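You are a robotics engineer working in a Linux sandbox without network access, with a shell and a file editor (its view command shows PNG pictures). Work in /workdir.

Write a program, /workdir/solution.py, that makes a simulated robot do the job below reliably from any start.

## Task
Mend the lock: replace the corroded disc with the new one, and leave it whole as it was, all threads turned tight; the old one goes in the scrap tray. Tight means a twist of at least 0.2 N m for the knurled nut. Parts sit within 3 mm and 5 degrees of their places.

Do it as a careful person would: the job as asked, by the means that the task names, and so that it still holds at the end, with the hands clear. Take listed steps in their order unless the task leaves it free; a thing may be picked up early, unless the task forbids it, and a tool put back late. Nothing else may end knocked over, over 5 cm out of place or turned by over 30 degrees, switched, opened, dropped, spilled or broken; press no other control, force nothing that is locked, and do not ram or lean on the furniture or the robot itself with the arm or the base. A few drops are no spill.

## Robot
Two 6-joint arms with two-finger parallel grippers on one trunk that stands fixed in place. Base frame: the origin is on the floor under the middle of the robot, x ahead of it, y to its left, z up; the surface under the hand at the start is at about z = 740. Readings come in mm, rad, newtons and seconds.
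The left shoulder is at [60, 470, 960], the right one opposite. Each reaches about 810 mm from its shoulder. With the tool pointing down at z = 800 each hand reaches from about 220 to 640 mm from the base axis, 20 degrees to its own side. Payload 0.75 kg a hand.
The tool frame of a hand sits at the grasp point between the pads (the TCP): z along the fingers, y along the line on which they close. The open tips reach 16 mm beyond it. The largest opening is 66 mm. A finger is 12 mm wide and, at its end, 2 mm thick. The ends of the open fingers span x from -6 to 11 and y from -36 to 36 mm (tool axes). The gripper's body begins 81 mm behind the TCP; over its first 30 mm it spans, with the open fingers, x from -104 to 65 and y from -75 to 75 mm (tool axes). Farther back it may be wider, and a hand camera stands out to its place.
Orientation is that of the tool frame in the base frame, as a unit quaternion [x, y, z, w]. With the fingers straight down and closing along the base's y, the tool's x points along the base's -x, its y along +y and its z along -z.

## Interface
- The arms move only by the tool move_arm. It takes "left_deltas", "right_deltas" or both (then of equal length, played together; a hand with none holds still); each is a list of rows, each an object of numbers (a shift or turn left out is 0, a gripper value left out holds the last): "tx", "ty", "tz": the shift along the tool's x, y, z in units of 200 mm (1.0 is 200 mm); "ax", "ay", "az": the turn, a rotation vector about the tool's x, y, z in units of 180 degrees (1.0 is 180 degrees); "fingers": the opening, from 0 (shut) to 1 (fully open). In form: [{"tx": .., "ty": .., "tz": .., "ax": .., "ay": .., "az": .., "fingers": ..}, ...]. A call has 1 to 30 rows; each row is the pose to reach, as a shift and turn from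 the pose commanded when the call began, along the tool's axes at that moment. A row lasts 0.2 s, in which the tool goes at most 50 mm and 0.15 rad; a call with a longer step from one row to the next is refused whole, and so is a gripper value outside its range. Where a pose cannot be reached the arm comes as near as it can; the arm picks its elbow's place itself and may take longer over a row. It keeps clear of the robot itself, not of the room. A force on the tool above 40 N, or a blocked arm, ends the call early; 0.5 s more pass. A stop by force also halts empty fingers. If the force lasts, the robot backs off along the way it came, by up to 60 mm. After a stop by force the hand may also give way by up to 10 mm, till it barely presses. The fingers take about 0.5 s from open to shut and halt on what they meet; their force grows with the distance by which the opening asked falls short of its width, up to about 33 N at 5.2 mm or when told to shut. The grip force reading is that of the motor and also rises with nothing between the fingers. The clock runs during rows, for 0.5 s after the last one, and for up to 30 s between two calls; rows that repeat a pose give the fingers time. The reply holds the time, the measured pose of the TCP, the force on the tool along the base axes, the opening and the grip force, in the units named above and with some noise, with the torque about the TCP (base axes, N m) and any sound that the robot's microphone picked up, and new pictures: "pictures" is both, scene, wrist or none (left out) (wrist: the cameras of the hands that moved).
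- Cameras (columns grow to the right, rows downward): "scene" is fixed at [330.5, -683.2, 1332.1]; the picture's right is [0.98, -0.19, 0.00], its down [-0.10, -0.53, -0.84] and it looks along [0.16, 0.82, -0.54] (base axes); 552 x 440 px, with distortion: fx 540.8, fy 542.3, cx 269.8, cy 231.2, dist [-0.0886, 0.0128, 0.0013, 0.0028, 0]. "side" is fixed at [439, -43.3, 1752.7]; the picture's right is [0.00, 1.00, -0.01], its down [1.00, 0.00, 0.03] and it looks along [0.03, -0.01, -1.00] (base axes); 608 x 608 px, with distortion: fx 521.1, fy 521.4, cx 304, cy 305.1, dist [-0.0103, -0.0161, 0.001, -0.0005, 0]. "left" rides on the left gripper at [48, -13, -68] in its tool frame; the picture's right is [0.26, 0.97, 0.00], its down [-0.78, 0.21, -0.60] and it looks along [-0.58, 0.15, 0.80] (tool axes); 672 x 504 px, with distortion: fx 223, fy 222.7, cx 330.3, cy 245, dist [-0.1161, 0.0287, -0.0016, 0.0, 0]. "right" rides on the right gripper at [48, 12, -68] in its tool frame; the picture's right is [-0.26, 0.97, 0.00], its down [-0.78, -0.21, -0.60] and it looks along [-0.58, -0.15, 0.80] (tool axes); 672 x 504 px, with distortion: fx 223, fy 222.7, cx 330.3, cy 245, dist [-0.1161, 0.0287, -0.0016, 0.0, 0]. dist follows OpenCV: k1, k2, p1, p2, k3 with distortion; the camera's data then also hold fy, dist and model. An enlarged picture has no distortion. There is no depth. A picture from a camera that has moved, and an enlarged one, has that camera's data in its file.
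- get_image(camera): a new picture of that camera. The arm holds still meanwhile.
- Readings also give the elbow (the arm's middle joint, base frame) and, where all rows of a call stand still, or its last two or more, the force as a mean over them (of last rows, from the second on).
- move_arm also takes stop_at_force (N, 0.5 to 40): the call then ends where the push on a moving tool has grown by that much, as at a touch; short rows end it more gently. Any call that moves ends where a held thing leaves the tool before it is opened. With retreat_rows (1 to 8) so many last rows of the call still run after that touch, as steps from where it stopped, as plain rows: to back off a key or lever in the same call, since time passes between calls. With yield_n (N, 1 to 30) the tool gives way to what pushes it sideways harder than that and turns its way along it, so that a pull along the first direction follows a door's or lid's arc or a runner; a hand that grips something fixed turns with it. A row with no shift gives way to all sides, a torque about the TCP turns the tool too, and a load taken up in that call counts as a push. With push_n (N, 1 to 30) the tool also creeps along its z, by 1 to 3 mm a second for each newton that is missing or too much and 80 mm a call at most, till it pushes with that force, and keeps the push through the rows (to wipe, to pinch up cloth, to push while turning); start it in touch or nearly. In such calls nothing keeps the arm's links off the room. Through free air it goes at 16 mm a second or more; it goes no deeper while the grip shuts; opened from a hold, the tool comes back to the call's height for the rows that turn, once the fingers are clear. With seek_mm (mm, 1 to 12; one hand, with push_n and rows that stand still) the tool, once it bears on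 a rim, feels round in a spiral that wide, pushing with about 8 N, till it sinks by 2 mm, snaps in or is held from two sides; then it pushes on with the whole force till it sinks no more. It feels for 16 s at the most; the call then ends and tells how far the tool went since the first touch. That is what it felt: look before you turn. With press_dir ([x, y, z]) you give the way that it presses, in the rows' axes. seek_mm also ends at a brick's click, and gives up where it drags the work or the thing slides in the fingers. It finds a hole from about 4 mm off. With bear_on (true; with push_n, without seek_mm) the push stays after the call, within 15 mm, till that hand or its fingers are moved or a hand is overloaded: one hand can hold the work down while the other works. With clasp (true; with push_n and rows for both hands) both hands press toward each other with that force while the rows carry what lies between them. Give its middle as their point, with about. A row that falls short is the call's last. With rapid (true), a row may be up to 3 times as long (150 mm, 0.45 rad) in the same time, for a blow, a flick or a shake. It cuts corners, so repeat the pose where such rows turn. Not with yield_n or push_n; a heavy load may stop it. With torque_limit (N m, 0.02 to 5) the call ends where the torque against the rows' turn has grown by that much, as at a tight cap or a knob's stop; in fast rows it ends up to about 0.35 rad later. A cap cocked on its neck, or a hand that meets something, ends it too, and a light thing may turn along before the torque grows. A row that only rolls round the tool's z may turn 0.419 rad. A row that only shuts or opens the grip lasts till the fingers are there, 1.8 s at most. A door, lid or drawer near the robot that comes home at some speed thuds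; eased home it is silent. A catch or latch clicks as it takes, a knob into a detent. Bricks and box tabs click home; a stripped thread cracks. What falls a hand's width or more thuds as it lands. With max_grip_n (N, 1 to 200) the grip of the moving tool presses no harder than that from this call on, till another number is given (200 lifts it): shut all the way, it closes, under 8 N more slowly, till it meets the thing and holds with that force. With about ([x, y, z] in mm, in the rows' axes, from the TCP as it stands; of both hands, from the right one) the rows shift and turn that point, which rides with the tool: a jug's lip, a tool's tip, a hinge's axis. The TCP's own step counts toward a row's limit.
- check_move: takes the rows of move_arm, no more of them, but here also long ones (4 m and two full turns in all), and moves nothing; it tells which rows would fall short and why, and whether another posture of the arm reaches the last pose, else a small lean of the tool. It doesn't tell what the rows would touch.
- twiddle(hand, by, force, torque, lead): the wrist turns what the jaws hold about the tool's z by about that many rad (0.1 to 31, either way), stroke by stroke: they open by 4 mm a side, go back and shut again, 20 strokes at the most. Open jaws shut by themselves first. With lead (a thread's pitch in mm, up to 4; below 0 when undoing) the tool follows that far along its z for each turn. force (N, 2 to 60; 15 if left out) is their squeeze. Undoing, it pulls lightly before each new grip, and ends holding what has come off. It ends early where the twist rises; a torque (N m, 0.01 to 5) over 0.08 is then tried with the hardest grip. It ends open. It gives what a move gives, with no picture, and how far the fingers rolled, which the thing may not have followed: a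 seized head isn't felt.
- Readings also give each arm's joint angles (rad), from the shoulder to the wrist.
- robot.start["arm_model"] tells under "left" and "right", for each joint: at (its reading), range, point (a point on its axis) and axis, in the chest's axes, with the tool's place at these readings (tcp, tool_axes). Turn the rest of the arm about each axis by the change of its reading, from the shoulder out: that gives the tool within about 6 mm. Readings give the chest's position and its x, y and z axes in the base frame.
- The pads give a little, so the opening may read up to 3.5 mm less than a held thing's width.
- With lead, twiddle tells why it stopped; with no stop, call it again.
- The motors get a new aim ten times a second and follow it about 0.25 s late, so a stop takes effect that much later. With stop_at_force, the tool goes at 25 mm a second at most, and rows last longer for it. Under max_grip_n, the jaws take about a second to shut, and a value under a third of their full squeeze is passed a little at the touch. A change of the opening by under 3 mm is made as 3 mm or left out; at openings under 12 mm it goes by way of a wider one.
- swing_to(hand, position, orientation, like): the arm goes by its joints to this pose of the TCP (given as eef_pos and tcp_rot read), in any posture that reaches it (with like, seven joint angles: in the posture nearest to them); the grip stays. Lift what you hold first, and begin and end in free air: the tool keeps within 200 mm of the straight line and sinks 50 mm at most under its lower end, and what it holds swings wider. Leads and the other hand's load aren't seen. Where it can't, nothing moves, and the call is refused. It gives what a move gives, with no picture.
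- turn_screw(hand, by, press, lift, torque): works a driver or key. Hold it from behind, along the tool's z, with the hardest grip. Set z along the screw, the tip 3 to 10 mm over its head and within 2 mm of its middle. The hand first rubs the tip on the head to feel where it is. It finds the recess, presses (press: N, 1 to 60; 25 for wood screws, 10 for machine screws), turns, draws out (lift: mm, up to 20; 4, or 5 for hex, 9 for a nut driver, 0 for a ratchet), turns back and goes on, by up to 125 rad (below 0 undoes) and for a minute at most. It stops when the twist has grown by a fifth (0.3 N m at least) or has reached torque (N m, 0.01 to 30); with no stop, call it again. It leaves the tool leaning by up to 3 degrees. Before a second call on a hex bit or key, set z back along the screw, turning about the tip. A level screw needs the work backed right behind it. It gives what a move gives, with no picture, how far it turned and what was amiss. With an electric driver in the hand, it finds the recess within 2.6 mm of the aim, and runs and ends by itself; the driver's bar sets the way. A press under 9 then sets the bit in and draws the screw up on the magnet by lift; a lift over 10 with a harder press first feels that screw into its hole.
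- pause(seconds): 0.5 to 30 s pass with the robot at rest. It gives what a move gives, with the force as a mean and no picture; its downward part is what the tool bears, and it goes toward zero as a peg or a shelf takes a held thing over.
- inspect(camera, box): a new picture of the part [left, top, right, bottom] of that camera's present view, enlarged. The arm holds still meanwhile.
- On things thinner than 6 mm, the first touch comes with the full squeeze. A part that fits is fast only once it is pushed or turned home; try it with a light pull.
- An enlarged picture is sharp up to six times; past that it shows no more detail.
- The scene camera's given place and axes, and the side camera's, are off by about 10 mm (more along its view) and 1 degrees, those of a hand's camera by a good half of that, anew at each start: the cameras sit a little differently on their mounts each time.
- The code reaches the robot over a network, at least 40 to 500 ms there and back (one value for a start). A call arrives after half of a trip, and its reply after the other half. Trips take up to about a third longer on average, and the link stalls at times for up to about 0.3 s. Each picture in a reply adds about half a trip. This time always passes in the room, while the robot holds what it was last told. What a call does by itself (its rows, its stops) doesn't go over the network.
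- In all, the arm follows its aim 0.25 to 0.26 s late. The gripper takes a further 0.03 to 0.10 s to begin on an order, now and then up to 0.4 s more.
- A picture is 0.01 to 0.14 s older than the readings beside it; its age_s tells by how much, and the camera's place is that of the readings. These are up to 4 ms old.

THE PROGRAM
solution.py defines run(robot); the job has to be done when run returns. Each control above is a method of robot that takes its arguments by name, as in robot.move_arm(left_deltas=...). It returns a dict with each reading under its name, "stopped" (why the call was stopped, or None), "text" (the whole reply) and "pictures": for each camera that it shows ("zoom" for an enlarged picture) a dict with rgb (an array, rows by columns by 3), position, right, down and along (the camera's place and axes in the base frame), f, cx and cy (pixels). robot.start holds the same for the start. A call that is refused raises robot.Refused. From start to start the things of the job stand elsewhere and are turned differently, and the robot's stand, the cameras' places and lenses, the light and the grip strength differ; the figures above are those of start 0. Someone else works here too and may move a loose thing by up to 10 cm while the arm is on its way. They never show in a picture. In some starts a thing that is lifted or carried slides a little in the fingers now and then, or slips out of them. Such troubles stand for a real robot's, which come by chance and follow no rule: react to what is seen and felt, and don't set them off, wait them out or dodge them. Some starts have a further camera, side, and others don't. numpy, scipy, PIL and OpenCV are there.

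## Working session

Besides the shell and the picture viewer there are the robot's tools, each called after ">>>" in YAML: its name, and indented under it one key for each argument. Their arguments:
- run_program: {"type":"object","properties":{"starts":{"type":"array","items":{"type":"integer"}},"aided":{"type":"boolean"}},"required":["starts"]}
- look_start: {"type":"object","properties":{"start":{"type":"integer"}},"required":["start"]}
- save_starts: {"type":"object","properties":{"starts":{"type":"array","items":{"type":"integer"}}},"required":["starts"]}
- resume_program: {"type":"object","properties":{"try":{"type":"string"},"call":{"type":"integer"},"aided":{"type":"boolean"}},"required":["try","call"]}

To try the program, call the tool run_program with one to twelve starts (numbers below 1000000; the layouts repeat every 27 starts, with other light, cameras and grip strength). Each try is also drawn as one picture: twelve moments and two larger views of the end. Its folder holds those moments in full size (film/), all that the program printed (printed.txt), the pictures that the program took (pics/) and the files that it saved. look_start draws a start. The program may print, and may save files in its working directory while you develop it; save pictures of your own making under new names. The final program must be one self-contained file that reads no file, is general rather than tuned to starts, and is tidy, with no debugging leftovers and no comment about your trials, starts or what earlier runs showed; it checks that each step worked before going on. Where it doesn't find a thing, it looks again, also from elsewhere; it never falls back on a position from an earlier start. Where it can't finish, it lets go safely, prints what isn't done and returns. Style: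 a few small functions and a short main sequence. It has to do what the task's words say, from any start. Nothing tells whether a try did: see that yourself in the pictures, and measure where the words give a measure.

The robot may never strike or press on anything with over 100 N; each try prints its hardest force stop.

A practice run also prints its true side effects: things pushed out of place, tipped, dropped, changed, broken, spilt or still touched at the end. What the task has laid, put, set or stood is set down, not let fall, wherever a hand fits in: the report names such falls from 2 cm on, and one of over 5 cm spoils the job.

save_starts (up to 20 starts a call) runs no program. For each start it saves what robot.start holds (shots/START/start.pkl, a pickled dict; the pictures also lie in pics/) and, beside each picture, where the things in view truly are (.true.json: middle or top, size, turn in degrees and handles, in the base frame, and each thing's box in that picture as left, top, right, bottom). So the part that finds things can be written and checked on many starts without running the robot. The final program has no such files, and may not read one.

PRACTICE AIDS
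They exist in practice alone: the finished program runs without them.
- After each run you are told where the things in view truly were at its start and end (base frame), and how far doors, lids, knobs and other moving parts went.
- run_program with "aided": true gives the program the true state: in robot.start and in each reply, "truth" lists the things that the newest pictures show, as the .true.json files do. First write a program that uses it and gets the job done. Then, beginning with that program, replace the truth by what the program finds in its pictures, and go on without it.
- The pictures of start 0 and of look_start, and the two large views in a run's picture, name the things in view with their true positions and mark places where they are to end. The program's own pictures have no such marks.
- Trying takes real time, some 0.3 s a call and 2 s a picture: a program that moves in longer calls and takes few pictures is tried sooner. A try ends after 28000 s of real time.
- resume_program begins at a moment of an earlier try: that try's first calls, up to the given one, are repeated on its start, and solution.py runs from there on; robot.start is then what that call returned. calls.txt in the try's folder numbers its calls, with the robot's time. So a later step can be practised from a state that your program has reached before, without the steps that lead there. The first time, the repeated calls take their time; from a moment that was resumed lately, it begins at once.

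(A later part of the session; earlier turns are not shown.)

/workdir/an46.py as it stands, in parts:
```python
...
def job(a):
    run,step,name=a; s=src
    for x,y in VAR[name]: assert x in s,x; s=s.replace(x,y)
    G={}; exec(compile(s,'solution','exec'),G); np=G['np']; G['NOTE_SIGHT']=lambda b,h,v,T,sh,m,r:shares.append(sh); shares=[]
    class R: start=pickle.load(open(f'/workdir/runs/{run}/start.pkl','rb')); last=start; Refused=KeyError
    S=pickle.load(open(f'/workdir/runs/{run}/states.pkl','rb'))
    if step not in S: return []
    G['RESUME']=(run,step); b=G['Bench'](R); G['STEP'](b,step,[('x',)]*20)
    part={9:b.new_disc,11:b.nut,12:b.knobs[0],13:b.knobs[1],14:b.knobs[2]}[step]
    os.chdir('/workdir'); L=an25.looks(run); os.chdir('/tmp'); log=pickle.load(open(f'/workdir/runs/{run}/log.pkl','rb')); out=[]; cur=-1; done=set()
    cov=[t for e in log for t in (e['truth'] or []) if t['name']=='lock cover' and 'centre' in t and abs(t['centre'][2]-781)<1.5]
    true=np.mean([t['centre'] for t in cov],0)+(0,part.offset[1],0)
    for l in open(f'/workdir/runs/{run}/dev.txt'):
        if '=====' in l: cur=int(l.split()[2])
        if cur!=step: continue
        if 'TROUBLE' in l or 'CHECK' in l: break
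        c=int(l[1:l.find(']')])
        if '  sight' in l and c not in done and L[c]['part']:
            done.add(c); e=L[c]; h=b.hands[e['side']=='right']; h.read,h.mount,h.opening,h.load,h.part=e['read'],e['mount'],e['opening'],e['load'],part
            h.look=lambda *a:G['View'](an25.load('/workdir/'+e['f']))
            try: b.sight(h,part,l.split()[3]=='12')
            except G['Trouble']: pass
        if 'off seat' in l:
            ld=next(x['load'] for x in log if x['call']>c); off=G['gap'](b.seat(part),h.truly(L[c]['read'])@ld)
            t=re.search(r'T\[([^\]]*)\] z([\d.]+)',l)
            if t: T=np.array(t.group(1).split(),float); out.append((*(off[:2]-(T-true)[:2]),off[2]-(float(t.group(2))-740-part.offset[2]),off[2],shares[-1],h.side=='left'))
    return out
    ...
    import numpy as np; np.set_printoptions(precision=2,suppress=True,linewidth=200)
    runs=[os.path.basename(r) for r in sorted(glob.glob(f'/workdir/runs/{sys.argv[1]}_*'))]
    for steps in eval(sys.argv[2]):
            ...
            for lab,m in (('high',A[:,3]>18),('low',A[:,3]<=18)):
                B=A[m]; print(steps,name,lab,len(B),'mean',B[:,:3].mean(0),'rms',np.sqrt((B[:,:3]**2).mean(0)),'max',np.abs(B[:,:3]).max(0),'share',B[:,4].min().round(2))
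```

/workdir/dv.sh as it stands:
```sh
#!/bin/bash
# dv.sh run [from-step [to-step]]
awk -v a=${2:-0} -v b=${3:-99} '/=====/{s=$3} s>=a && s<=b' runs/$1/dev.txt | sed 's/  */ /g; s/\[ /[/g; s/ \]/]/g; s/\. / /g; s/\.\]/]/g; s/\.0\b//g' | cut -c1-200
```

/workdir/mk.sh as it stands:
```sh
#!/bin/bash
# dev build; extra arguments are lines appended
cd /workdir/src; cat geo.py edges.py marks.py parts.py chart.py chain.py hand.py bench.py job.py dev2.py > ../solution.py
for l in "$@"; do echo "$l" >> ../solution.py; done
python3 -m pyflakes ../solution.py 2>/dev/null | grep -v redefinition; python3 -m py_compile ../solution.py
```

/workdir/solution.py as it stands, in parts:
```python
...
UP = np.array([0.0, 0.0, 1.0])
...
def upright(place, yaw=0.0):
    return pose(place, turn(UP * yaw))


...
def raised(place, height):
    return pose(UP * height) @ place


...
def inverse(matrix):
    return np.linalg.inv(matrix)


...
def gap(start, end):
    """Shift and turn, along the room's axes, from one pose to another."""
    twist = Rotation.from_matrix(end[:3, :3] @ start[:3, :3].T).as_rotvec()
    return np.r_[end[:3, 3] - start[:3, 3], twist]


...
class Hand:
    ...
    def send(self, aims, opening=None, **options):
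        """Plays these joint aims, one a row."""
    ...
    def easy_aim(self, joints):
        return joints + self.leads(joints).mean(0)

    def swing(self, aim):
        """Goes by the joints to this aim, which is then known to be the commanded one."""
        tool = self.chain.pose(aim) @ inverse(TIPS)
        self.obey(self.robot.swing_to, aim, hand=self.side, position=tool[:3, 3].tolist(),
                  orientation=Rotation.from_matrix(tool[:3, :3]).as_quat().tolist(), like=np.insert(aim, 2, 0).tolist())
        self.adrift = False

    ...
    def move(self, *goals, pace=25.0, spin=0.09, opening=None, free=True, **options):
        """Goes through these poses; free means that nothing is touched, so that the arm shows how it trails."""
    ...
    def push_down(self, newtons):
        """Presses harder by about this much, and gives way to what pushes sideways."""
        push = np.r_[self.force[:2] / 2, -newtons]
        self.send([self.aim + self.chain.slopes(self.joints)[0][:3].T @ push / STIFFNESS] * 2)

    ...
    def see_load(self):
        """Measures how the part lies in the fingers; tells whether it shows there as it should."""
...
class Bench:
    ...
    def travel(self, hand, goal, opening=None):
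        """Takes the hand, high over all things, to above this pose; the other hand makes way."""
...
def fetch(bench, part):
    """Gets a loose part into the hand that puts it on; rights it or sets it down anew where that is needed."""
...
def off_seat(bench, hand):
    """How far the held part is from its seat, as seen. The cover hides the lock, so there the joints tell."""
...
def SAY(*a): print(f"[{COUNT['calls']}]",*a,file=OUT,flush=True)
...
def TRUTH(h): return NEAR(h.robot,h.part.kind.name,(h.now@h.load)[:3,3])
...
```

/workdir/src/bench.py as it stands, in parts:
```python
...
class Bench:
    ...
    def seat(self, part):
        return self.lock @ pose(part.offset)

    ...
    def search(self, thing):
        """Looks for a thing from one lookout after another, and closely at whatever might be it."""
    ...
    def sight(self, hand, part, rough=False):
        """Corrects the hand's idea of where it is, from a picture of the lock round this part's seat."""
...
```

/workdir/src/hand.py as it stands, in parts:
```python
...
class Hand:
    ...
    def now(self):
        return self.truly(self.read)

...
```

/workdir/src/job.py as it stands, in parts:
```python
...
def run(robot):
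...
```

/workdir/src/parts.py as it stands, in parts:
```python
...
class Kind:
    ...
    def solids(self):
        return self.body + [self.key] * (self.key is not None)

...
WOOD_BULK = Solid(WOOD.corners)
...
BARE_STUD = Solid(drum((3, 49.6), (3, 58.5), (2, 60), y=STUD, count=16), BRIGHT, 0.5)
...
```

View /workdir/v/a.png

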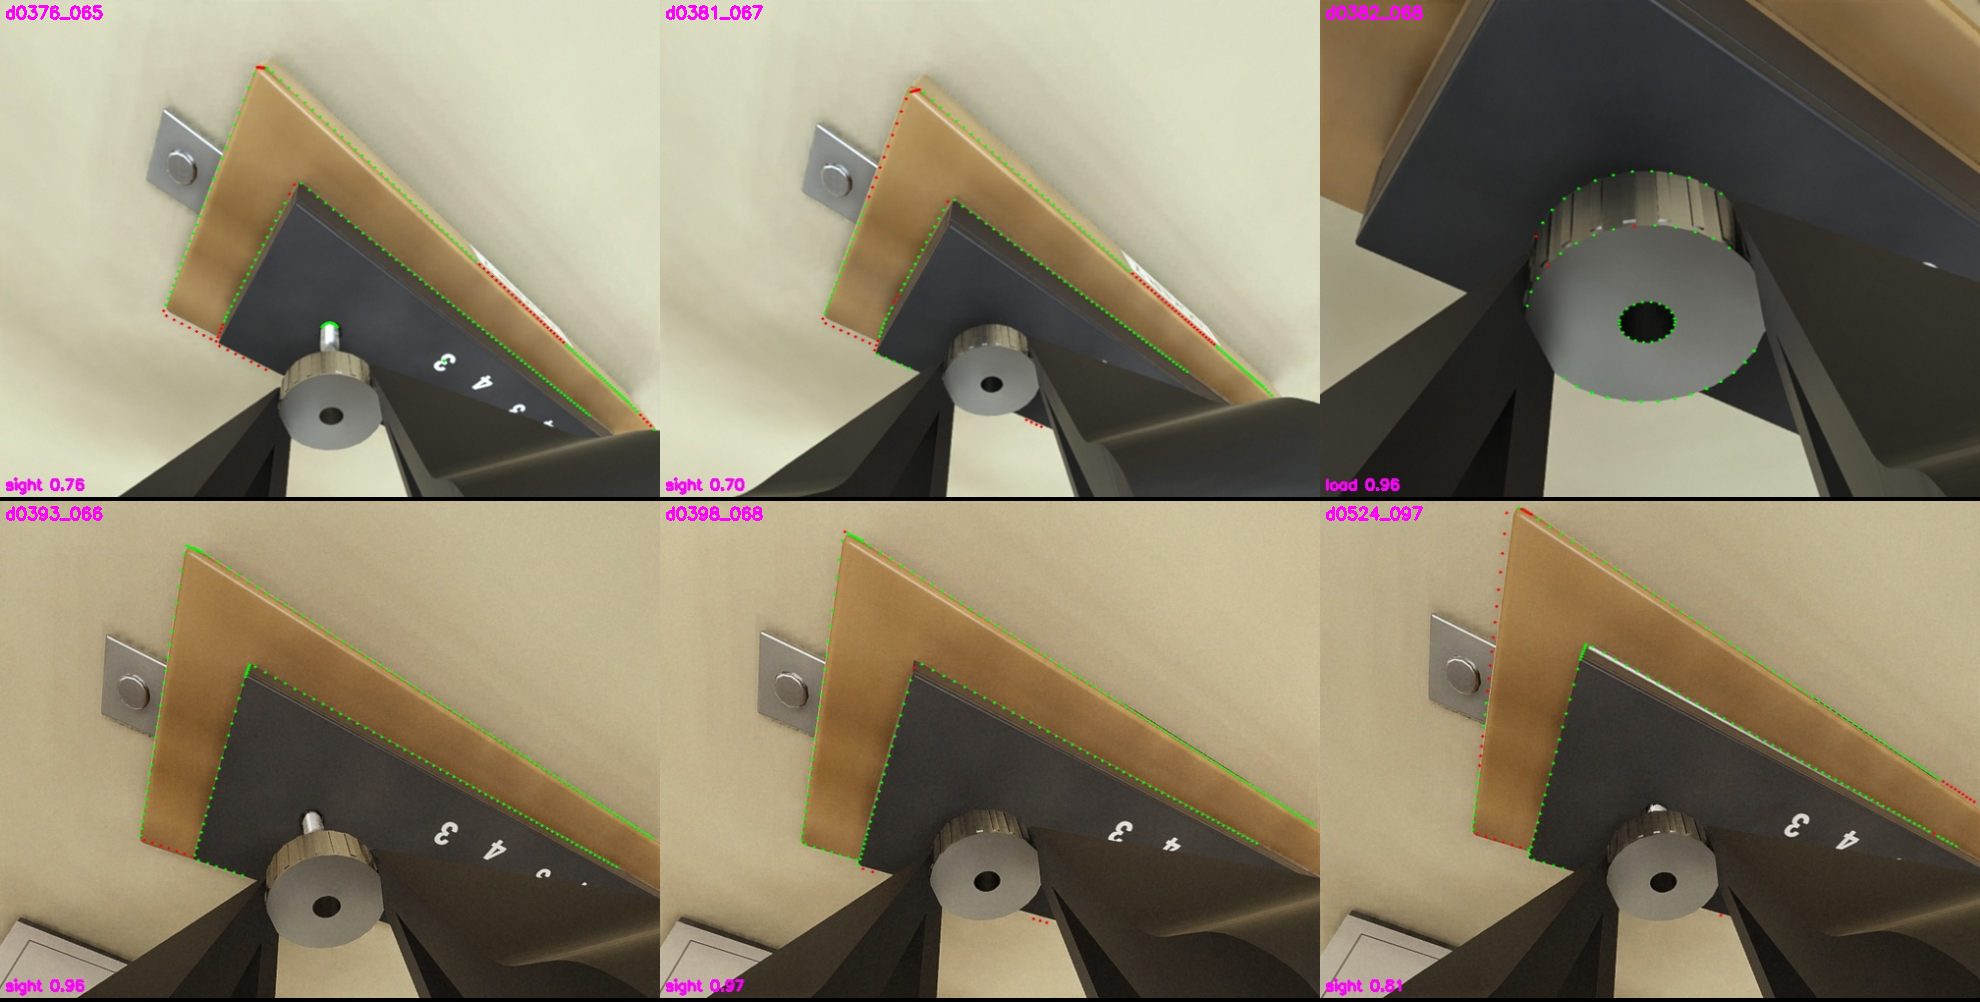

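```bash
cd /workdir && python3 - <<'E'
s=open('an46.py').read()
s=s.replace("""t=re.search(r'T\\[([^\\]]*)\\] z([\\d.]+)',l)""","""t=re.search(r'T\\[([^\\]]*)\\] z([\\d.]+) y\\S+ t(\\S+)',l)""")
s=s.replace("off[2]-(float(t.group(2))-740-part.offset[2]),off[2],shares[-1],h.side=='left'))","off[2]-(T[2]-740-part.offset[2]-{9:6,11:7}.get(step,8.5)),T[2]-740-part.offset[2]-7,shares[-1],np.degrees(np.linalg.norm(off[3:5]))-float(t.group(3)),int(run[-3:])))")
s=s.replace("try: b.sight(h,part,l.split()[3]=='12')","try:\n                if not(name.endswith('nolow') and G['gap'](b.seat(part),h.now@h.load)[2]<18): b.sight(h,part,l.split()[3]=='12')")
s=s.replace("runs=[os.path.basename(r) for r in sorted(glob.glob(f'/workdir/runs/{sys.argv[1]}_*'))]","runs=[os.path.basename(r) for n in sys.argv[1].split(',') for r in sorted(glob.glob(f'/workdir/runs/{n}_*'))]")
s=s.replace("B=A[m]; print(steps,name,lab,len(B),'mean',B[:,:3].mean(0),'rms',np.sqrt((B[:,:3]**2).mean(0)),'max',np.abs(B[:,:3]).max(0),'share',B[:,4].min().round(2))",
"B=A[m]; C=np.array([B[B[:,6]==r][:,[0,1,2,5]].mean(0) for r in np.unique(B[:,6])]); print(steps,name,lab,len(B),'mean',C.mean(0),'rms',np.sqrt((C**2).mean(0)),'max',np.abs(B[:,[0,1,2,5]]).max(0),'share',B[:,4].min().round(2),flush=True)")
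open('an46.py','w').write(s)
E
cat > var.txt <<'E'
{'cur':[],
 'cur nolow':[],
 'cover':[("solids + [BARE_STUD] * (hand.part is part) if part is self.nut else [WOOD_BULK] + solids[1:]","[WOOD_BULK] + solids[1:]+[BARE_STUD]")],
 'cover nolow':[("solids + [BARE_STUD] * (hand.part is part) if part is self.nut else [WOOD_BULK] + solids[1:]","[WOOD_BULK] + solids[1:]+[BARE_STUD]")],
 'tight':[("[3] * 3 + [0.015] * 3","[3] * 3 + [0.001] * 3")],
 'tight nolow':[("[3] * 3 + [0.015] * 3","[3] * 3 + [0.001] * 3")],
 'cover tight':[("[3] * 3 + [0.015] * 3","[3] * 3 + [0.001] * 3"),("solids + [BARE_STUD] * (hand.part is part) if part is self.nut else [WOOD_BULK] + solids[1:]","[WOOD_BULK] + solids[1:]+[BARE_STUD]")],
 'cover tight nolow':[("[3] * 3 + [0.015] * 3","[3] * 3 + [0.001] * 3"),("solids + [BARE_STUD] * (hand.part is part) if part is self.nut else [WOOD_BULK] + solids[1:]","[WOOD_BULK] + solids[1:]+[BARE_STUD]")],
}
E
time timeout 560 python3 an46.py 030,033 "[(11,)]"
```

```text
(11,) cur high 60 mean [ 0.4   0.42 -0.03 -0.67] rms [1.36 1.36 1.13 1.81] max [4.27 3.93 3.52 6.63] share 0.5
(11,) cur low 62 mean [ 0.09  0.12  0.19 -0.35] rms [0.83 1.11 1.43 1.96] max [3.27 3.57 3.46 6.51] share 0.62
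(11,) cur nolow high 60 mean [ 0.36  0.43 -0.05 -0.61] rms [1.31 1.38 1.12 1.72] max [4.27 3.93 3.52 6.95] share 0.64
(11,) cur nolow low 62 mean [ 0.71  0.45 -0.28 -0.29] rms [1.42 1.39 1.11 1.98] max [5.06 3.51 3.75 6.53] share 0.64
(11,) cover high 60 mean [-0.45 -0.14  0.42 -0.27] rms [1.45 1.21 1.14 1.09] max [3.69 3.35 4.62 2.77] share 0.67
(11,) cover low 62 mean [-0.43 -0.41  0.11  0.3 ] rms [0.82 1.24 0.84 1.24] max [2.54 4.24 4.3  3.3 ] share 0.52
(11,) cover nolow high 60 mean [-0.37 -0.05  0.32 -0.23] rms [1.44 1.22 1.19 1.05] max [3.69 3.19 3.51 2.76] share 0.67
(11,) cover nolow low 62 mean [-0.02 -0.04  0.09  0.36] rms [1.44 1.28 1.17 1.4 ] max [4.16 3.63 3.3  2.97] share 0.67
(11,) tight high 60 mean [ 0.19  0.38 -0.05 -0.64] rms [0.96 1.18 1.26 1.34] max [2.15 3.62 4.51 3.4 ] share 0.57
(11,) tight low 62 mean [-0.06  0.15  0.17 -0.02] rms [0.64 1.07 1.55 1.34] max [1.67 3.49 3.99 3.14] share 0.51
(11,) tight nolow high 60 mean [ 0.18  0.39 -0.05 -0.64] rms [0.95 1.18 1.26 1.32] max [2.15 3.62 4.51 3.31] share 0.53
(11,) tight nolow low 62 mean [ 0.53  0.4  -0.27 -0.01] rms [0.99 1.16 1.26 1.32] max [2.38 3.21 4.41 3.09] share 0.53
(11,) cover tight high 60 mean [-0.43 -0.32  0.4  -0.27] rms [1.25 1.32 1.01 1.02] max [2.79 3.54 4.5  2.42] share 0.74
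(11,) cover tight low 62 mean [-0.45 -0.47  0.05  0.42] rms [0.81 1.3  0.84 1.22] max [2.12 3.64 1.8  2.95] share 0.73
(11,) cover tight nolow high 60 mean [-0.4  -0.24  0.35 -0.27] rms [1.27 1.34 1.1  1.02] max [2.78 3.11 4.5  2.43] share 0.75
(11,) cover tight nolow low 62 mean [-0.04 -0.23  0.13  0.42] rms [1.24 1.36 1.07 1.22] max [2.97 3.76 4.2  2.95] share 0.75
real	2m37.972s
user	4m4.388s
sys	0m23.661s
```

```bash
cd /workdir && cat > src/x2.py <<'E'

def put_on(bench, part):
    hand = fetch(bench, part)
    bench.travel(hand, bench.seat(part) @ inverse(hand.load)); bench.sight(hand, part, rough=True)
    def goal(height, shift=(0, 0), roll=0):
        return bench.seat(part) @ upright((*shift, height), roll) @ inverse(hand.load)
    def tell(what): SAY(what, gap(bench.seat(part), hand.now@hand.load)[:3], hand.force, hand.torque[2], hand.opening, TRUTH(hand), 't', hand.robot.last['time'])
    for shift,push in [((0,0),8),((2.5,0),8),((0,2.5),4),((-2.5,0),4),((0,-2.5),8),((3,3),8)]:
        SAY('-----',shift,push)
        hand.move(goal(37), pace=8, free=False); hand.move(goal(27), pace=8); off_seat(bench, hand)
        hand.move(goal(14, shift), pace=4); tell('hover')
        try: hand.send([hand.aim]*3, push_n=push, seek_mm=4, press_dir=(hand.now[:3,:3].T@-UP).tolist())
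        except Trouble as e: SAY(e)
        SAY(repr(hand.text[:400])); tell('sought')
        hand.aim, hand.adrift = hand.easy_aim(hand.joints), True
        hand.see_load(); tell('seen')
        at = hand.now @ hand.load
        hand.move(at @ upright((0,0,-1), -1.0) @ inverse(hand.load), spin=0.12, free=False); tell('turned')
        easy=hand.aim; held=hand.now
        for k in range(4): hand.push_down(-4); tell('tug')
        hand.send(np.linspace(hand.aim, easy, 4)[1:]); tell('eased')
        hand.move(at @ upright((0,0,0), 0.5) @ inverse(hand.load), spin=0.12, free=False); tell('back')
        hand.move(raised(hand.now, 25), pace=5, free=False); tell('lifted')
        hand.move(goal(45), pace=8, free=False); hand.swing(hand.easy_aim(hand.joints)); tell('synced')
    raise SystemExit
E
./mk.sh "RESUME=('033_start257',11)" && cat src/x2.py >> solution.py
```

```text
(no output)
```

>>> resume_program:
  try: "033_start257"
  call: 346
  aided: true

```text
start 257: the program ran to its end; ended at 785 s after 24 calls; force stops 0; side effects: lk nut is still touched; picture: runs/034_start257/film.png
truly, at the start (base frame, mm): disc middle [422.0, -163.0, 746.0], turned 141.0 degrees; lock cover middle [467.0, 22.0, 781.0], turned -90.0 degrees; knurled nut middle [467.0, -52.0, 797.0], turned -90.0 degrees; lock knob middle [467.0, 95.0, 799.0], turned -90.0 degrees; lock knob middle [467.0, 49.0, 799.0], turned -90.0 degrees; lock knob middle [467.0, 3.0, 799.0], turned -90.0 degrees; scrap top [532.0, 271.0, 744.0], turned -114.0 degrees; scrap tray middle [532.0, 271.0, 751.0], turned -114.0 degrees
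truly, at the end (base frame, mm): disc middle [467.0, 49.0, 779.0], turned -91.0 degrees; lock cover middle [467.0, 23.0, 781.0], turned -90.0 degrees; knurled nut middle [467.0, -51.0, 803.0], turned 73.0 degrees; lock knob middle [340.0, 205.0, 748.0], turned -89.0 degrees; lock knob middle [412.0, 216.0, 748.0], turned -90.0 degrees; lock knob middle [364.0, 133.0, 748.0], turned -130.0 degrees; corroded disc middle [536.0, 272.0, 750.0], turned -45.0 degrees; scrap top [532.0, 271.0, 744.0], turned -114.0 degrees; scrap tray middle [532.0, 271.0, 751.0], turned -114.0 degrees; leaflet middle [796.0, 155.0, 873.0], turned -77.0 degrees
CRASH KeyError('time')
```

```bash
cd /workdir && ./dv.sh 034_start257 11 | cut -c1-500; grep -h "text\|\\\\n" runs/034_start257/dev.txt | cut -c1-600
```

```text
[346] ===== 11 screw the nut tight t 0 real 589
[353] examine nut up 0.93 [-1.1 0.4 0.3] [-0.2 0.8 -0] at [338.7 -182 741.2] -41.3 T[342 -181 747] z740 y33 t0
[355] examine nut up 0.9 [0.7 -0.2 -0.1] [-0.4 0.6 -0] at [339.4 -182.3 741.1] -41.3 T[342 -181 747] z740 y33 t0
[356] landed [0.3 0.7 0.6]
[360] load nut 0.96 1 [0.8 0.1 0.1] [-0.7 0.3 -0] w 25
[363] sight r 12 0.89 [2.3 1.4 -1.8] [-1.1 0.4 -0]
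[363] ----- (0, 0) 8
[366] sight r 0 0.85 [0 0.2 1.3] [-0.1 1.2 -0]
[367] load nut 0.97 1 [-0.1 -0.1 0.1] [-0.1 0.1 0] w 25
[367] off seat [-2 1.7 27.4] [-0.1 1.4 -0.2] [1 0.3 0.8] T[464 -51 823] z815 y72 t2
[368] hover [-0.1 0.3 14.8] [1.4 0.5 1.4] 0.04 25 T[464 -52 810] z802 y72 t3 t 772.7
[369] !! right t 784.5 [467 -52.9 804.3] F [-3.6 -3.6 4.2] w 25 stopped in row 3 (right hand): it sank and bears again, or is held from two sides; the commanded pose is now the measured one []
[369] the right arm was stopped: stopped in row 3 (right hand): it sank and bears again, or is held from two sides; the commanded pose is now the measured one
[369] 'time: 784.5\nleft_eef_pos: [292.5, 392.6, 897.2]\nleft_tcp_rot: [0.015, 1, 0, 0.011]\nleft_force: [-1.1, -0.7, 0.3]\nleft_mean force: [1.16, -0.44, -0.87]\nleft_torque: [0, -0.12, -0.06]\nleft_
[369] sought [2.5 -0.6 7.4] [-3.6 -3.6 4.2] 0.02 25 T[467 -51 803] z796 y73 t0 t 784.5
[370] load nut 0.97 1 [0.7 1.1 -0.2] [-1.6 2.9 0] w 25
[370] CRASH Traceback (most recent call last):
 File "solution.py", line 1734, in run
 try: _run(Counting(robot))
 ~~~~^^^^^^^^^^^^^^^^^
 File "solution.py", line 1658, in run
 trouble = persist(bench, step, *things)
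 File "solution.py", line 1633, in persist
 step(bench, *things)
 ~~~~^^^^^^^^^^^^^^^^
 File "solution.py", line 1755, in put_on
 hand.see_load(); tell('seen')
 ~~~~^^^^^^^^
 File "solution.py", line 1746, in tell
 def tell(what): SAY(what, gap(bench.seat(part), hand.now@hand.load)[:3], hand.force, hand.torque[2], hand.opening, TRUTH(hand), 't', hand.robot.last['time'])
 ~~~~~~~~~~~~~~~^^^^^^^^
KeyError: 'time'

[370] END real 642
[369] 'time: 784.5\nleft_eef_pos: [292.5, 392.6, 897.2]\nleft_tcp_rot: [0.015, 1.0, 0.0, 0.011]\nleft_force: [-1.1, -0.7, 0.3]\nleft_mean force: [1.16, -0.44, -0.87]\nleft_torque: [0.0, -0.12, -0.06]\nleft_grip_width: 66.0\nleft_grip_force: 0.1\nleft_joint angles: [0.326, -0.218, 0.0, 2.388, -0.009, 0.951, 0.302]\nleft_elbow: [52.9, 471.9, 1265.9]\nright_eef_pos: [464.4, -51.6, 822.0]\nright_tcp_rot: [-0.391, 0.911'
```

```bash
cd /workdir && sed -i "s/hand.robot.last\['time'\]/hand.robot.last.get('time')/; s/SAY(repr(hand.text\[:400\])); /SAY([l for l in hand.text.split('\\\\n') if not l.startswith(('left','right','chest','time'))]); /" src/x2.py && ./mk.sh "RESUME=('033_start257',11)" && cat src/x2.py >> solution.py && python3 -m py_compile solution.py
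```

```text
(no output)
```

>>> resume_program:
  try: "033_start257"
  call: 346
  aided: true

```text
start 257: the program ran to its end; ended at 1299 s after 238 calls; force stops 0; side effects: lk nut is still touched; picture: runs/035_start257/film.png
truly, at the start (base frame, mm): disc middle [422.0, -163.0, 746.0], turned 141.0 degrees; lock cover middle [467.0, 22.0, 781.0], turned -90.0 degrees; knurled nut middle [467.0, -52.0, 797.0], turned -90.0 degrees; lock knob middle [467.0, 95.0, 799.0], turned -90.0 degrees; lock knob middle [467.0, 49.0, 799.0], turned -90.0 degrees; lock knob middle [467.0, 3.0, 799.0], turned -90.0 degrees; scrap top [532.0, 271.0, 744.0], turned -114.0 degrees; scrap tray middle [532.0, 271.0, 751.0], turned -114.0 degrees
truly, at the end (base frame, mm): disc middle [467.0, 95.0, 779.0], turned -90.0 degrees; lock cover middle [466.0, 23.0, 781.0], turned -90.0 degrees; knurled nut middle [462.0, -52.0, 835.0], turned 72.0 degrees; lock knob middle [340.0, 205.0, 748.0], turned -89.0 degrees; lock knob middle [412.0, 216.0, 748.0], turned -90.0 degrees; lock knob middle [364.0, 133.0, 748.0], turned -130.0 degrees; corroded disc middle [536.0, 272.0, 750.0], turned -45.0 degrees; scrap top [532.0, 271.0, 744.0], turned -114.0 degrees; scrap tray middle [532.0, 271.0, 751.0], turned -114.0 degrees; leaflet middle [796.0, 155.0, 873.0], turned -77.0 degrees
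```

```bash
cd /workdir && ./dv.sh 035_start257 11 | grep -v "load nut\|the right arm was\|sight"
```

```text
[346] ===== 11 screw the nut tight t 0 real 0
[353] examine nut up 0.92 [-1.3 0.2 0.2] [-0.2 0.7 -0] at [338.6 -182.3 741] -41.3 T[342 -181 747] z740 y33 t0
[355] examine nut up 0.89 [0.8 0 0] [-0.3 0.6 -0] at [339.4 -182.2 741.1] -41.3 T[342 -181 747] z740 y33 t0
[357] landed [-0.5 0.5 0.5]
[364] ----- (0, 0) 8
[368] off seat [-1.3 -0.7 29.8] [0 1.3 -0.1] [1.4 1.6 2.5] T[464 -54 825] z817 y72 t3
[369] hover [0.7 0.3 13.4] [2.4 0.2 0.7] -0.01 25 T[464 -52 809] z801 y72 t4 t 774.6
[370] !! right t 786.8 [467.2 -53.6 803.2] F [-3 -3.6 2.6] w 25 stopped in row 3 (right hand): it sank and bears again, or is held from two sides; the commanded pose is now the measured one []
[370] ['the right tool went since the first touch: [1.1, -2.4, -4.5]', 'stopped in row 3 (right hand): it sank and bears again, or is held from two sides; the commanded pose is now the measured one']
[370] sought [3 -0.8 6.9] [-3 -3.6 2.6] 0 25 T[467 -51 803] z796 y72 t0 t 786.8
[371] seen [2.7 1.3 7.2] [-3 -3.6 2.6] 0 25 T[467 -51 803] z796 y72 t0 t None
[372] turned [2 1.8 4.3] [-6.5 -7.6 2.1] 0.06 25 T[467 -51 803] z796 y15 t0 t 790.9
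[373] tug [1.9 1.8 4.4] [-1.4 -2.6 -0.8] 0.06 25 T[467 -51 803] z796 y14 t0 t 792.3
[374] tug [1.8 1.6 4.6] [-0.8 -0.6 -8.2] 0.06 25 T[467 -51 803] z796 y14 t0 t 793.6
[375] tug [1.7 1.5 4.8] [-3.2 -3.3 -15.6] 0.1 25 T[467 -51 803] z796 y14 t0 t 794.9
[376] tug [1.8 1.6 4.9] [-1.3 -1.9 -17.3] 0.07 25 T[467 -51 803] z796 y14 t0 t 796.2
[377] eased [1.9 1.9 4.5] [-2.4 -0.8 4.7] 0.01 25 T[467 -51 803] z796 y15 t0 t 797.7
[378] back [4.2 0.2 7.8] [-4.9 -5.1 2.7] -0.03 25 T[467 -51 803] z796 y101 t1 t 802.7
[379] lifted [3.3 -0.1 25.2] [0.3 -0.1 -3.5] -0.03 25 T[466 -52 820] z813 y101 t0 t 805.2
[381] synced [-1 0.5 39.7] [-1.3 -1.5 -1.7] 0.01 25 T[462 -51 835] z827 y73 t4 t 809
[381] ----- (2.5, 0) 8
[385] off seat [-0.6 1.9 26] [-0.3 0.4 -0.1] [0.7 1 1.3] T[464 -51 824] z815 y72 t4
[386] hover [2.3 0.8 15.1] [1.2 1.7 1.2] -0.03 25 T[465 -51 813] z804 y72 t4 t 816.2
[387] ['the right tool went since the first touch: [0.1, -0.6, -0.9]']
[387] sought [5.5 0.3 5.1] [-11.8 -4.7 11.6] 0.08 25 T[467 -51 803] z796 y73 t0 t 834.3
[388] seen [4 0.5 5.7] [-11.8 -4.7 11.6] 0.08 25 T[467 -51 803] z796 y73 t0 t None
[389] turned [2.1 2 0.8] [-11.9 -4.4 15.5] 0.03 25 T[467 -51 803] z796 y16 t0 t 838.6
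[390] tug [2 2.1 1] [-5.5 -1.5 11.5] 0.07 25 T[467 -51 803] z796 y15 t0 t 839.9
[391] tug [1.8 2 1.1] [-5.3 -3.7 5.5] 0.05 25 T[467 -51 803] z796 y15 t0 t 841.2
[392] tug [1.8 2 1.2] [-0.6 -1.4 2.6] 0.03 25 T[467 -51 803] z796 y15 t0 t 842.5
[393] tug [1.8 2 1.3] [2.5 5.9 -0.3] 0.01 25 T[467 -51 803] z796 y15 t0 t 843.9
[394] eased [2.1 1.9 0.7] [-14 -5.5 16.9] 0.05 25 T[467 -51 803] z796 y15 t0 t 845.3
[395] back [7.2 -0 5.4] [-12.1 -6.2 17.6] -0.01 25 T[467 -51 803] z796 y102 t0 t 850.2
[396] lifted [13 -10.5 11.1] [-0.3 -1.1 -2.8] -0.05 25 T[474 -61 808] z801 y102 t0 t 852.8
[398] synced [5.2 -11.4 19.2] [0.2 0 -1.9] -0.04 25 T[468 -62 817] z809 y72 t5 t 856.7
[398] ----- (0, 2.5) 4
[402] off seat [-0.9 2.8 28.2] [1.8 -0.1 -0.1] [1.4 1.1 1.8] T[462 -50 826] z816 y73 t7
[403] hover [0.2 2.4 14.2] [-3.5 -5.1 -0.7] 0.02 25 T[462 -50 812] z803 y72 t6 t 864.4
[404] !! right t 879.2 [464.1 -43.2 799.8] F [-1.8 -3 5] w 25 stopped in row 3 (right hand): it sank and bears again, or is held from two sides; the commanded pose is now the measured one []
[404] ['the right tool went since the first touch: [-0.2, 7.3, -4]', 'stopped in row 3 (right hand): it sank and bears again, or is held from two sides; the commanded pose is now the measured one']
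[404] sought [1.5 11.6 5.3] [-1.8 -3 5] 0 25 T[463 -41 803] z794 y74 t9 t 879.2
[405] seen [0.5 12.2 6] [-1.8 -3 5] 0 25 T[463 -41 803] z794 y74 t9 t None
[406] turned [-2.5 13.1 2.3] [-4.6 -4.5 0] 0.11 25 T[462 -41 803] z794 y16 t8 t 883.5
[407] tug [-2.8 12.9 2.5] [-4.4 -4.8 -0.6] 0.07 25 T[461 -42 803] z794 y15 t8 t 884.9
[408] tug [-2.7 13.1 3.1] [-1.4 -2.7 -0.7] 0.04 25 T[461 -42 804] z795 y15 t8 t 886.1
[409] tug [-1.3 13.6 5.5] [0.5 2 -2.6] -0.06 25 T[462 -41 806] z797 y15 t8 t 887.5
[410] tug [0.2 15.2 8.1] [0.7 0.3 -3.4] -0.04 25 T[464 -39 809] z799 y15 t8 t 888.8
[411] eased [-0.3 14.6 3.6] [0.5 0.9 1.7] -0.03 25 T[464 -40 804] z795 y15 t8 t 890.3
[412] back [-0 13.1 6.1] [-5.7 -5.1 3] -0.03 25 T[459 -39 803] z793 y102 t9 t 895.1
[413] lifted [-0.9 11.6 24.2] [-0.6 0 -2.6] 0 25 T[459 -41 821] z812 y102 t9 t 897.6
[415] synced [-1.7 -1.9 38.4] [-0.2 -1.3 -1] -0.03 25 T[460 -55 837] z828 y72 t6 t 901.6
[415] ----- (-2.5, 0) 4
[419] off seat [-1.1 -1.1 25.7] [0 0.2 0.1] [-0.4 -0.1 1.1] T[462 -53 823] z814 y72 t6
[420] hover [-2.4 -0.2 15.3] [2 0.6 1.5] -0.01 25 T[459 -52 813] z804 y72 t6 t 908.6
[421] !! right t 925.6 [467.1 -56.5 799.4] F [-3.7 -3.3 4.8] w 25.1 stopped in row 3 (right hand): it sank and bears again, or is held from two sides; the commanded pose is now the measured one []
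[421] ['the right tool went since the first touch: [5.6, -2.8, -4.3]', 'stopped in row 3 (right hand): it sank and bears again, or is held from two sides; the commanded pose is now the measured one']
[421] sought [4.6 -1.7 5.2] [-3.7 -3.3 4.8] -0.01 25.1 T[467 -51 803] z796 y72 t0 t 925.6
[422] seen [4.4 0.4 5.6] [-3.7 -3.3 4.8] -0.01 25.1 T[467 -51 803] z796 y72 t0 t None
[423] turned [2 2.1 1.1] [-6 -5.4 0.4] 0.08 25 T[467 -51 803] z796 y14 t0 t 929.9
[424] tug [1.9 2.2 1.2] [-2.3 -2.6 -2.2] 0.05 25 T[467 -51 803] z796 y14 t0 t 931.2
[425] tug [1.8 2 1.4] [-0.9 -2.2 -11.1] 0.05 25.1 T[467 -51 803] z796 y14 t0 t 932.5
[426] tug [1.9 2 1.5] [1.3 1 -11.9] 0.02 25.1 T[467 -51 803] z796 y14 t0 t 933.8
[427] tug [1.9 2 1.6] [1.3 2.7 -14.8] 0.02 25.1 T[467 -51 803] z796 y14 t0 t 935.1
[428] eased [2 2.1 1.1] [-0.5 0.4 3.9] 0.01 25 T[467 -51 803] z796 y14 t0 t 936.6
[429] back [7.4 -0.4 6.7] [-4.9 -4.8 4.1] 0 25.1 T[467 -51 803] z796 y101 t1 t 941.3
[430] lifted [6.1 -1.4 25.7] [-1 -0.3 -2.6] -0.03 25.1 T[466 -52 822] z815 y101 t1 t 943.8
[432] synced [-0 -0.2 38.7] [-1 -1.8 -0.9] 0.01 25.1 T[462 -52 836] z828 y72 t6 t 947.6
[432] ----- (0, -2.5) 8
[436] off seat [1 1.4 28.5] [-0.7 1.2 -0.4] [1.1 1.4 1.5] T[463 -51 826] z817 y72 t6
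[437] hover [1.3 -3.3 15.2] [-0.3 1.6 0.8] 0 25.1 T[462 -55 812] z803 y72 t8 t 955
[438] !! right t 967.5 [468.2 -55.2 798.3] F [-2.6 -1.3 6.6] w 25 stopped in row 3 (right hand): it sank and bears again, or is held from two sides; the commanded pose is now the measured one []
[438] ['the right tool went since the first touch: [3.8, 3.2, -4.3]', 'stopped in row 3 (right hand): it sank and bears again, or is held from two sides; the commanded pose is now the measured one']
[438] sought [6.7 0.9 5.1] [-2.6 -1.3 6.6] -0.05 25 T[466 -52 804] z793 y72 t11 t 967.5
[439] seen [5.3 1.2 7.2] [-2.6 -1.3 6.6] -0.05 25 T[466 -52 804] z793 y72 t11 t None
[440] turned [2.9 2.2 3.1] [-3.6 -3.7 0.9] 0.1 25 T[466 -52 804] z794 y14 t11 t 971.8
[441] tug [3.5 2.7 4.4] [0.6 1.5 -0.4] 0.01 25 T[467 -52 805] z796 y17 t5 t 973.1
[442] tug [5.3 4.6 8.5] [-3.6 -4.2 -1.8] 0.03 25 T[469 -50 809] z800 y17 t5 t 974.5
[443] tug [6.1 4.5 9.6] [1.8 1.7 -1.4] -0.05 25 T[470 -50 810] z801 y17 t5 t 975.9
[444] tug [7.5 6.2 14.6] [1.1 1.6 -2.9] -0.09 25 T[471 -48 815] z806 y17 t6 t 977.2
[445] eased [5.2 4.7 7] [-0.2 2.4 5.1] -0.08 25 T[469 -50 807] z799 y17 t5 t 978.7
[446] back [5.8 3.2 11.2] [-4 -2.7 5.1] -0.01 25 T[463 -47 806] z795 y102 t13 t 983.7
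[447] lifted [4.1 1.2 31.7] [-1.1 -0.4 -3.3] -0.01 25 T[462 -50 826] z815 y102 t13 t 986.2
[449] synced [-1.2 -1.7 41.6] [-0.6 -1 -0.8] -0.01 25 T[460 -54 838] z828 y74 t8 t 990
[449] ----- (3, 3) 8
[453] TROUBLE the nut does not lie in the fingers as it should
[454] park nut 3.8 (array([340 , -168 , 740.8]), np.float64(-81))
[461] set down nut [-2.1 0.3 -2.2] [-1.3 -3.3 4.5]
[469] examine nut up 0.85 [-5.9 -0.7 -3] [-0.9 4.3 -0] at [332 -168.5 737.9] -80.9 T[340 -168 747] z740 y-7 t0
[471] examine nut up 0.9 [4.2 1.5 -0.4] [-1.6 6 0] at [336.2 -167 737.5] -80.9 T[340 -168 747] z740 y-7 t0
[473] examine nut up 0.89 [0.1 0 0.9] [-1.7 6 0] at [336.3 -166.9 738.4] -80.8 T[340 -168 747] z740 y-7 t0
[475] landed [-0.1 0 -0.4]
[482] ----- (0, 0) 8
[486] off seat [-3.2 0.1 27.8] [0.9 -0.2 0.2] [0.5 2.3 1.9] T[460 -52 826] z817 y72 t5
[487] hover [1.1 -0.6 13.9] [-4.6 -4.3 0.6] 0.02 25 T[463 -52 812] z803 y72 t4 t 1059
[488] !! right t 1070.5 [466.9 -55.4 799.9] F [-3 -2.6 3.5] w 25 stopped in row 3 (right hand): it sank and bears again, or is held from two sides; the commanded pose is now the measured one []
[488] ['the right tool went since the first touch: [0.3, -3.7, -4.5]', 'stopped in row 3 (right hand): it sank and bears again, or is held from two sides; the commanded pose is now the measured one']
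[488] sought [3.9 -1.4 5] [-3 -2.6 3.5] -0.01 25 T[467 -51 803] z796 y71 t0 t 1070.5
[489] seen [3.3 0 5.2] [-3 -2.6 3.5] -0.01 25 T[467 -51 803] z796 y71 t0 t None
[490] turned [2 1.2 1.6] [-4.4 -6.1 0.3] 0.09 25 T[467 -51 803] z796 y13 t0 t 1074.7
[491] tug [1.9 1.2 1.7] [-1.7 -1.8 -6.1] 0.09 25 T[467 -51 803] z796 y13 t0 t 1076
[492] tug [1.8 1.1 1.8] [-0.1 -2 -10] 0.03 25 T[467 -51 803] z796 y13 t0 t 1077.3
[493] tug [1.9 1 1.9] [-0.7 -0.9 -15.2] 0.03 25 T[467 -51 803] z796 y13 t0 t 1078.6
[494] tug [1.9 1 2] [-1.2 -1.1 -16.6] 0.07 25 T[467 -52 803] z796 y13 t0 t 1079.9
[495] eased [2.1 1.2 1.5] [-5.9 -5.1 0.9] -0.01 25 T[467 -52 803] z796 y13 t0 t 1081.4
[496] back [5.8 -0.4 6] [-0.7 -1.9 4.3] 0.04 25 T[467 -51 803] z796 y100 t1 t 1086.4
[497] lifted [5.3 -1.3 25.4] [-0.2 1.1 -3.7] -0.01 25 T[467 -52 822] z815 y100 t1 t 1088.8
[499] synced [0.3 -1.7 38.1] [-1.2 -1.8 -1.2] 0.03 25 T[463 -53 836] z828 y72 t4 t 1092.7
[499] ----- (2.5, 0) 8
[503] off seat [-0.7 1.8 27.7] [-0.2 0.7 -0.3] [1 1.6 1.2] T[463 -50 826] z818 y71 t4
[504] hover [2.1 0 15] [1.1 1.8 2.2] -0.07 25 T[464 -51 813] z805 y72 t5 t 1100
[505] !! right t 1110 [467.7 -55 799.4] F [-1.9 -1.7 2.7] w 25.4 stopped in row 3 (right hand): it sank and bears again, or is held from two sides; the commanded pose is now the measured one []
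[505] ['the right tool went since the first touch: [1.7, -1.2, -4.2]', 'stopped in row 3 (right hand): it sank and bears again, or is held from two sides; the commanded pose is now the measured one']
[505] sought [5.6 0 4.9] [-1.9 -1.7 2.7] 0.03 25.4 T[467 -51 803] z796 y69 t0 t 1110
[506] seen [3.3 0.1 5.1] [-1.9 -1.7 2.7] 0.03 25.4 T[467 -51 803] z796 y69 t0 t None
[507] turned [1.7 2.1 0.2] [-2.9 -3.6 -2] 0.08 25 T[467 -51 803] z796 y12 t0 t 1114.2
[508] tug [1.6 2.1 0.3] [-1.6 -1.8 -6.8] 0.13 25 T[467 -51 803] z796 y12 t0 t 1115.5
[509] tug [1.7 2.1 0.4] [2.3 2.8 -8.2] 0.09 25 T[467 -51 803] z796 y12 t0 t 1116.8
[510] tug [1.6 2 0.6] [-3.2 -4.9 -16.9] 0.14 25 T[467 -51 803] z796 y12 t0 t 1118.1
[511] tug [1.2 1.8 1.3] [-2.8 -4.8 -21.8] 0.1 25.2 T[467 -51 803] z796 y12 t0 t 1119.4
[512] eased [1.5 2.1 0.8] [-1.2 -1.5 -1.3] 0.01 25.2 T[467 -51 803] z796 y12 t0 t 1120.9
[513] back [7 -1.3 6.9] [-3.1 -4.3 3.6] -0.07 25.1 T[467 -51 803] z796 y98 t1 t 1125.8
[514] lifted [5.5 -1.7 24.2] [-1.7 -0.3 -3.7] 0.01 25.1 T[466 -52 820] z813 y99 t1 t 1128.3
[516] synced [-0.3 -0.8 38.7] [-2 -2.4 -1.4] 0.01 25.1 T[462 -52 836] z828 y70 t5 t 1132.2
[516] ----- (0, 2.5) 4
[520] off seat [-1.6 -0.5 25.1] [-0.9 0.1 -0.3] [-1.4 -1.2 -0.2] T[462 -52 823] z815 y70 t5
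[521] hover [-0.1 2 14.8] [0.4 0.6 1.7] -0.02 25.1 T[462 -49 813] z804 y70 t5 t 1139.2
[522] ['the right tool went since the first touch: [2.2, 9.1, -4.6]']
[522] sought [3.1 13.7 4] [-4.4 -11 6.3] -0.02 25 T[465 -38 803] z794 y73 t8 t 1157.2
[523] seen [2.5 14.1 4.7] [-4.4 -11 6.3] -0.02 25 T[465 -38 803] z794 y73 t8 t None
[524] turned [15.4 9.6 -2] [12 -2.6 0.9] 0.26 25 T[480 -43 801] z792 y15 t8 t 1161.4
[525] tug [15.5 9.3 -1.8] [7 -4.7 -4.1] 0.19 25 T[481 -44 801] z792 y13 t8 t 1162.7
[526] tug [15.5 9 -1.2] [2.1 -1.6 -3.1] 0.14 25 T[481 -44 802] z792 y13 t8 t 1164
[527] tug [15.7 9.1 -0.8] [3.1 2.4 -2.4] 0.01 25 T[480 -44 802] z793 y13 t8 t 1165.3
[528] tug [18.8 12.5 7.4] [1.8 2.4 -2.5] -0.07 25 T[483 -40 810] z801 y13 t9 t 1166.5
[529] eased [-0.4 23.5 -5.2] [2.3 1 5] 0.03 25 T[465 -30 798] z789 y14 t7 t 1168
[530] back [-5.9 26.9 0.8] [-4 -1.4 6.5] -0.03 25 T[453 -24 798] z789 y102 t8 t 1173
[531] lifted [-13.2 29.5 7.4] [0.2 -0.1 -3.9] -0.04 25 T[446 -21 805] z795 y102 t7 t 1175.5
[533] synced [-8.4 3.9 27.3] [0.7 -0.7 -0.6] 0 25 T[454 -47 826] z818 y72 t4 t 1179.3
[533] ----- (-2.5, 0) 4
[537] off seat [-2.4 2.4 27.9] [-0.7 -1 -0] [1.3 1.9 1.1] T[461 -50 825] z816 y72 t5
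[538] hover [-1.8 0.9 13.1] [0.7 0.8 1.2] -0.01 25 T[460 -51 811] z802 y72 t5 t 1187
[539] !! right t 1196.6 [451.4 -50.8 794.1] F [-2.5 -3.3 5.1] w 25 stopped in row 3 (right hand): it sank and bears again, or is held from two sides; the commanded pose is now the measured one []
[539] ['the right tool went since the first touch: [-10.9, 1.5, -9.2]', 'stopped in row 3 (right hand): it sank and bears again, or is held from two sides; the commanded pose is now the measured one']
[539] sought [-11 4 0.1] [-2.5 -3.3 5.1] 0 25 T[451 -48 798] z789 y72 t6 t 1196.6
[540] seen [-12.2 4.7 0.7] [-2.5 -3.3 5.1] 0 25 T[451 -48 798] z789 y72 t6 t None
[541] turned [-14.5 5.3 -3.7] [-6 -5 1.7] 0.05 25 T[451 -49 798] z789 y14 t6 t 1200.8
[542] tug [-15.4 4.3 -3.4] [-1.5 -1.7 -0.3] -0.03 25 T[451 -50 798] z789 y13 t5 t 1202.1
[543] tug [-14.6 4.3 -3.1] [-1.8 -2.2 -1.2] -0.03 25 T[451 -50 798] z790 y13 t5 t 1203.4
[544] tug [-14.3 6 -1.1] [-3.5 -3.5 -3.5] 0.05 25 T[451 -48 800] z792 y13 t6 t 1204.6
[545] tug [-13.6 6.9 1] [-0.9 -0.2 -2.7] 0.02 25 T[452 -47 802] z794 y13 t6 t 1206
[546] eased [-11.4 8.2 0.6] [-0.1 -0.6 6.2] -0.05 25 T[454 -46 802] z793 y13 t6 t 1207.5
[547] back [-11.8 6.4 1.4] [-4.5 -3.7 2.6] -0.02 25 T[448 -44 798] z789 y101 t7 t 1212.5
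[548] lifted [-11.9 3.6 20.2] [-0.5 -0.4 -3.8] -0.05 25 T[448 -48 817] z808 y101 t6 t 1215.1
[550] synced [-0.8 -1.1 40.3] [-0.8 -0.7 -0.8] 0.01 25 T[462 -54 838] z830 y72 t4 t 1219
[550] ----- (0, -2.5) 8
[554] off seat [-1.6 0.6 28] [-0.5 -0.8 -0.3] [0.7 0.4 1.6] T[462 -52 825] z817 y72 t5
[555] hover [0.5 -2.5 14.2] [0.9 1.9 0.4] 0.01 25 T[463 -55 812] z803 y72 t4 t 1226.2
[556] !! right t 1235.9 [466.5 -55.6 799.3] F [-4 -3.8 6] w 25 stopped in row 3 (right hand): it sank and bears again, or is held from two sides; the commanded pose is now the measured one []
[556] ['the right tool went since the first touch: [1.4, 0.2, -3.8]', 'stopped in row 3 (right hand): it sank and bears again, or is held from two sides; the commanded pose is now the measured one']
[556] sought [4.3 -0.6 5.7] [-4 -3.8 6] 0.01 25 T[467 -51 803] z796 y71 t0 t 1235.9
[557] seen [3.5 0.6 6] [-4 -3.8 6] 0.01 25 T[467 -51 803] z796 y71 t0 t None
[558] turned [-0.2 2.7 0.6] [-3.1 -3.3 -0.1] 0.14 25 T[467 -51 803] z796 y13 t0 t 1240.1
[559] tug [-0.1 2.8 0.6] [0.2 1.8 -2] -0.05 25 T[467 -51 803] z796 y13 t0 t 1241.4
[560] tug [-0.1 2.8 0.8] [-2.9 -3.3 -8] -0.03 25 T[467 -51 803] z796 y12 t0 t 1242.7
[561] tug [-0.1 2.9 0.8] [-3.1 -4 -9.5] 0.06 25 T[467 -51 803] z796 y12 t0 t 1244
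[562] tug [-0.2 2.8 0.9] [0 0.3 -13.6] 0.03 25 T[467 -51 803] z796 y12 t0 t 1245.3
[563] eased [0.1 2.9 0.4] [-1.5 2 5.4] -0.08 25 T[467 -51 803] z796 y12 t0 t 1246.8
[564] back [6.7 -0.8 6.7] [-3.4 -2.2 0.6] -0.07 25 T[467 -52 803] z796 y99 t1 t 1251.8
[565] lifted [6.5 -2.4 26.2] [-1.9 -1 -3.1] -0.02 25 T[466 -53 822] z815 y99 t1 t 1254.3
[567] synced [-0.7 -1.5 39.4] [-0.5 -0.5 -1.1] -0.01 25 T[462 -53 836] z828 y71 t4 t 1258.1
[567] ----- (3, 3) 8
[571] off seat [-2.2 1.7 28.2] [0.3 -0.7 -0] [0.9 0.6 0.9] T[463 -51 825] z816 y71 t4
[572] hover [3.9 3.2 13.8] [-3.7 -4.4 0.5] -0.01 25 T[467 -48 811] z802 y71 t4 t 1265.5
[573] !! right t 1276.9 [463.6 -43.4 798.5] F [-1.2 -2.3 3] w 25 stopped in row 3 (right hand): it sank and bears again, or is held from two sides; the commanded pose is now the measured one []
[573] ['the right tool went since the first touch: [-5, 5.5, -5.5]', 'stopped in row 3 (right hand): it sank and bears again, or is held from two sides; the commanded pose is now the measured one']
[573] sought [1.9 12.2 5.3] [-1.2 -2.3 3] -0.02 25 T[465 -40 803] z794 y71 t3 t 1276.9
[574] seen [1.1 11.6 6.2] [-1.2 -2.3 3] -0.02 25 T[466 -40 803] z794 y71 t3 t None
[575] turned [5.5 10.7 1.1] [5.7 0.6 -3.9] 0.28 25 T[474 -43 804] z797 y13 t2 t 1281.1
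[576] tug [5.7 10.8 2.8] [2.9 -0.3 -3.8] 0.22 25 T[474 -43 806] z798 y13 t2 t 1282.5
[577] tug [5.8 10.2 4.4] [-2.3 -2.2 -2.3] 0.07 25 T[474 -43 808] z800 y12 t3 t 1283.7
[578] tug [7.7 11.9 9.1] [-1.2 -1.1 -3.5] 0.07 25 T[476 -41 812] z804 y12 t3 t 1285
[579] tug [9.9 13.7 17.5] [1.7 2.2 -2.2] -0.07 25 T[478 -40 821] z813 y12 t3 t 1286.3
[580] eased [3.8 12.3 4.8] [1.2 1.5 1.2] -0.08 25 T[472 -41 808] z800 y12 t2 t 1287.8
[581] back [1 11.3 6.4] [-5.6 -4.1 3] -0.05 25 T[461 -39 802] z794 y100 t3 t 1292.7
[582] lifted [1 9.1 25.2] [0.7 0.8 -2.2] -0.06 25 T[461 -41 821] z813 y100 t4 t 1295.2
[584] synced [-0.6 -1 39.3] [-0.7 -0.8 -1.1] -0.03 25 T[462 -52 835] z827 y72 t3 t 1299.1
[584] END real 650
```

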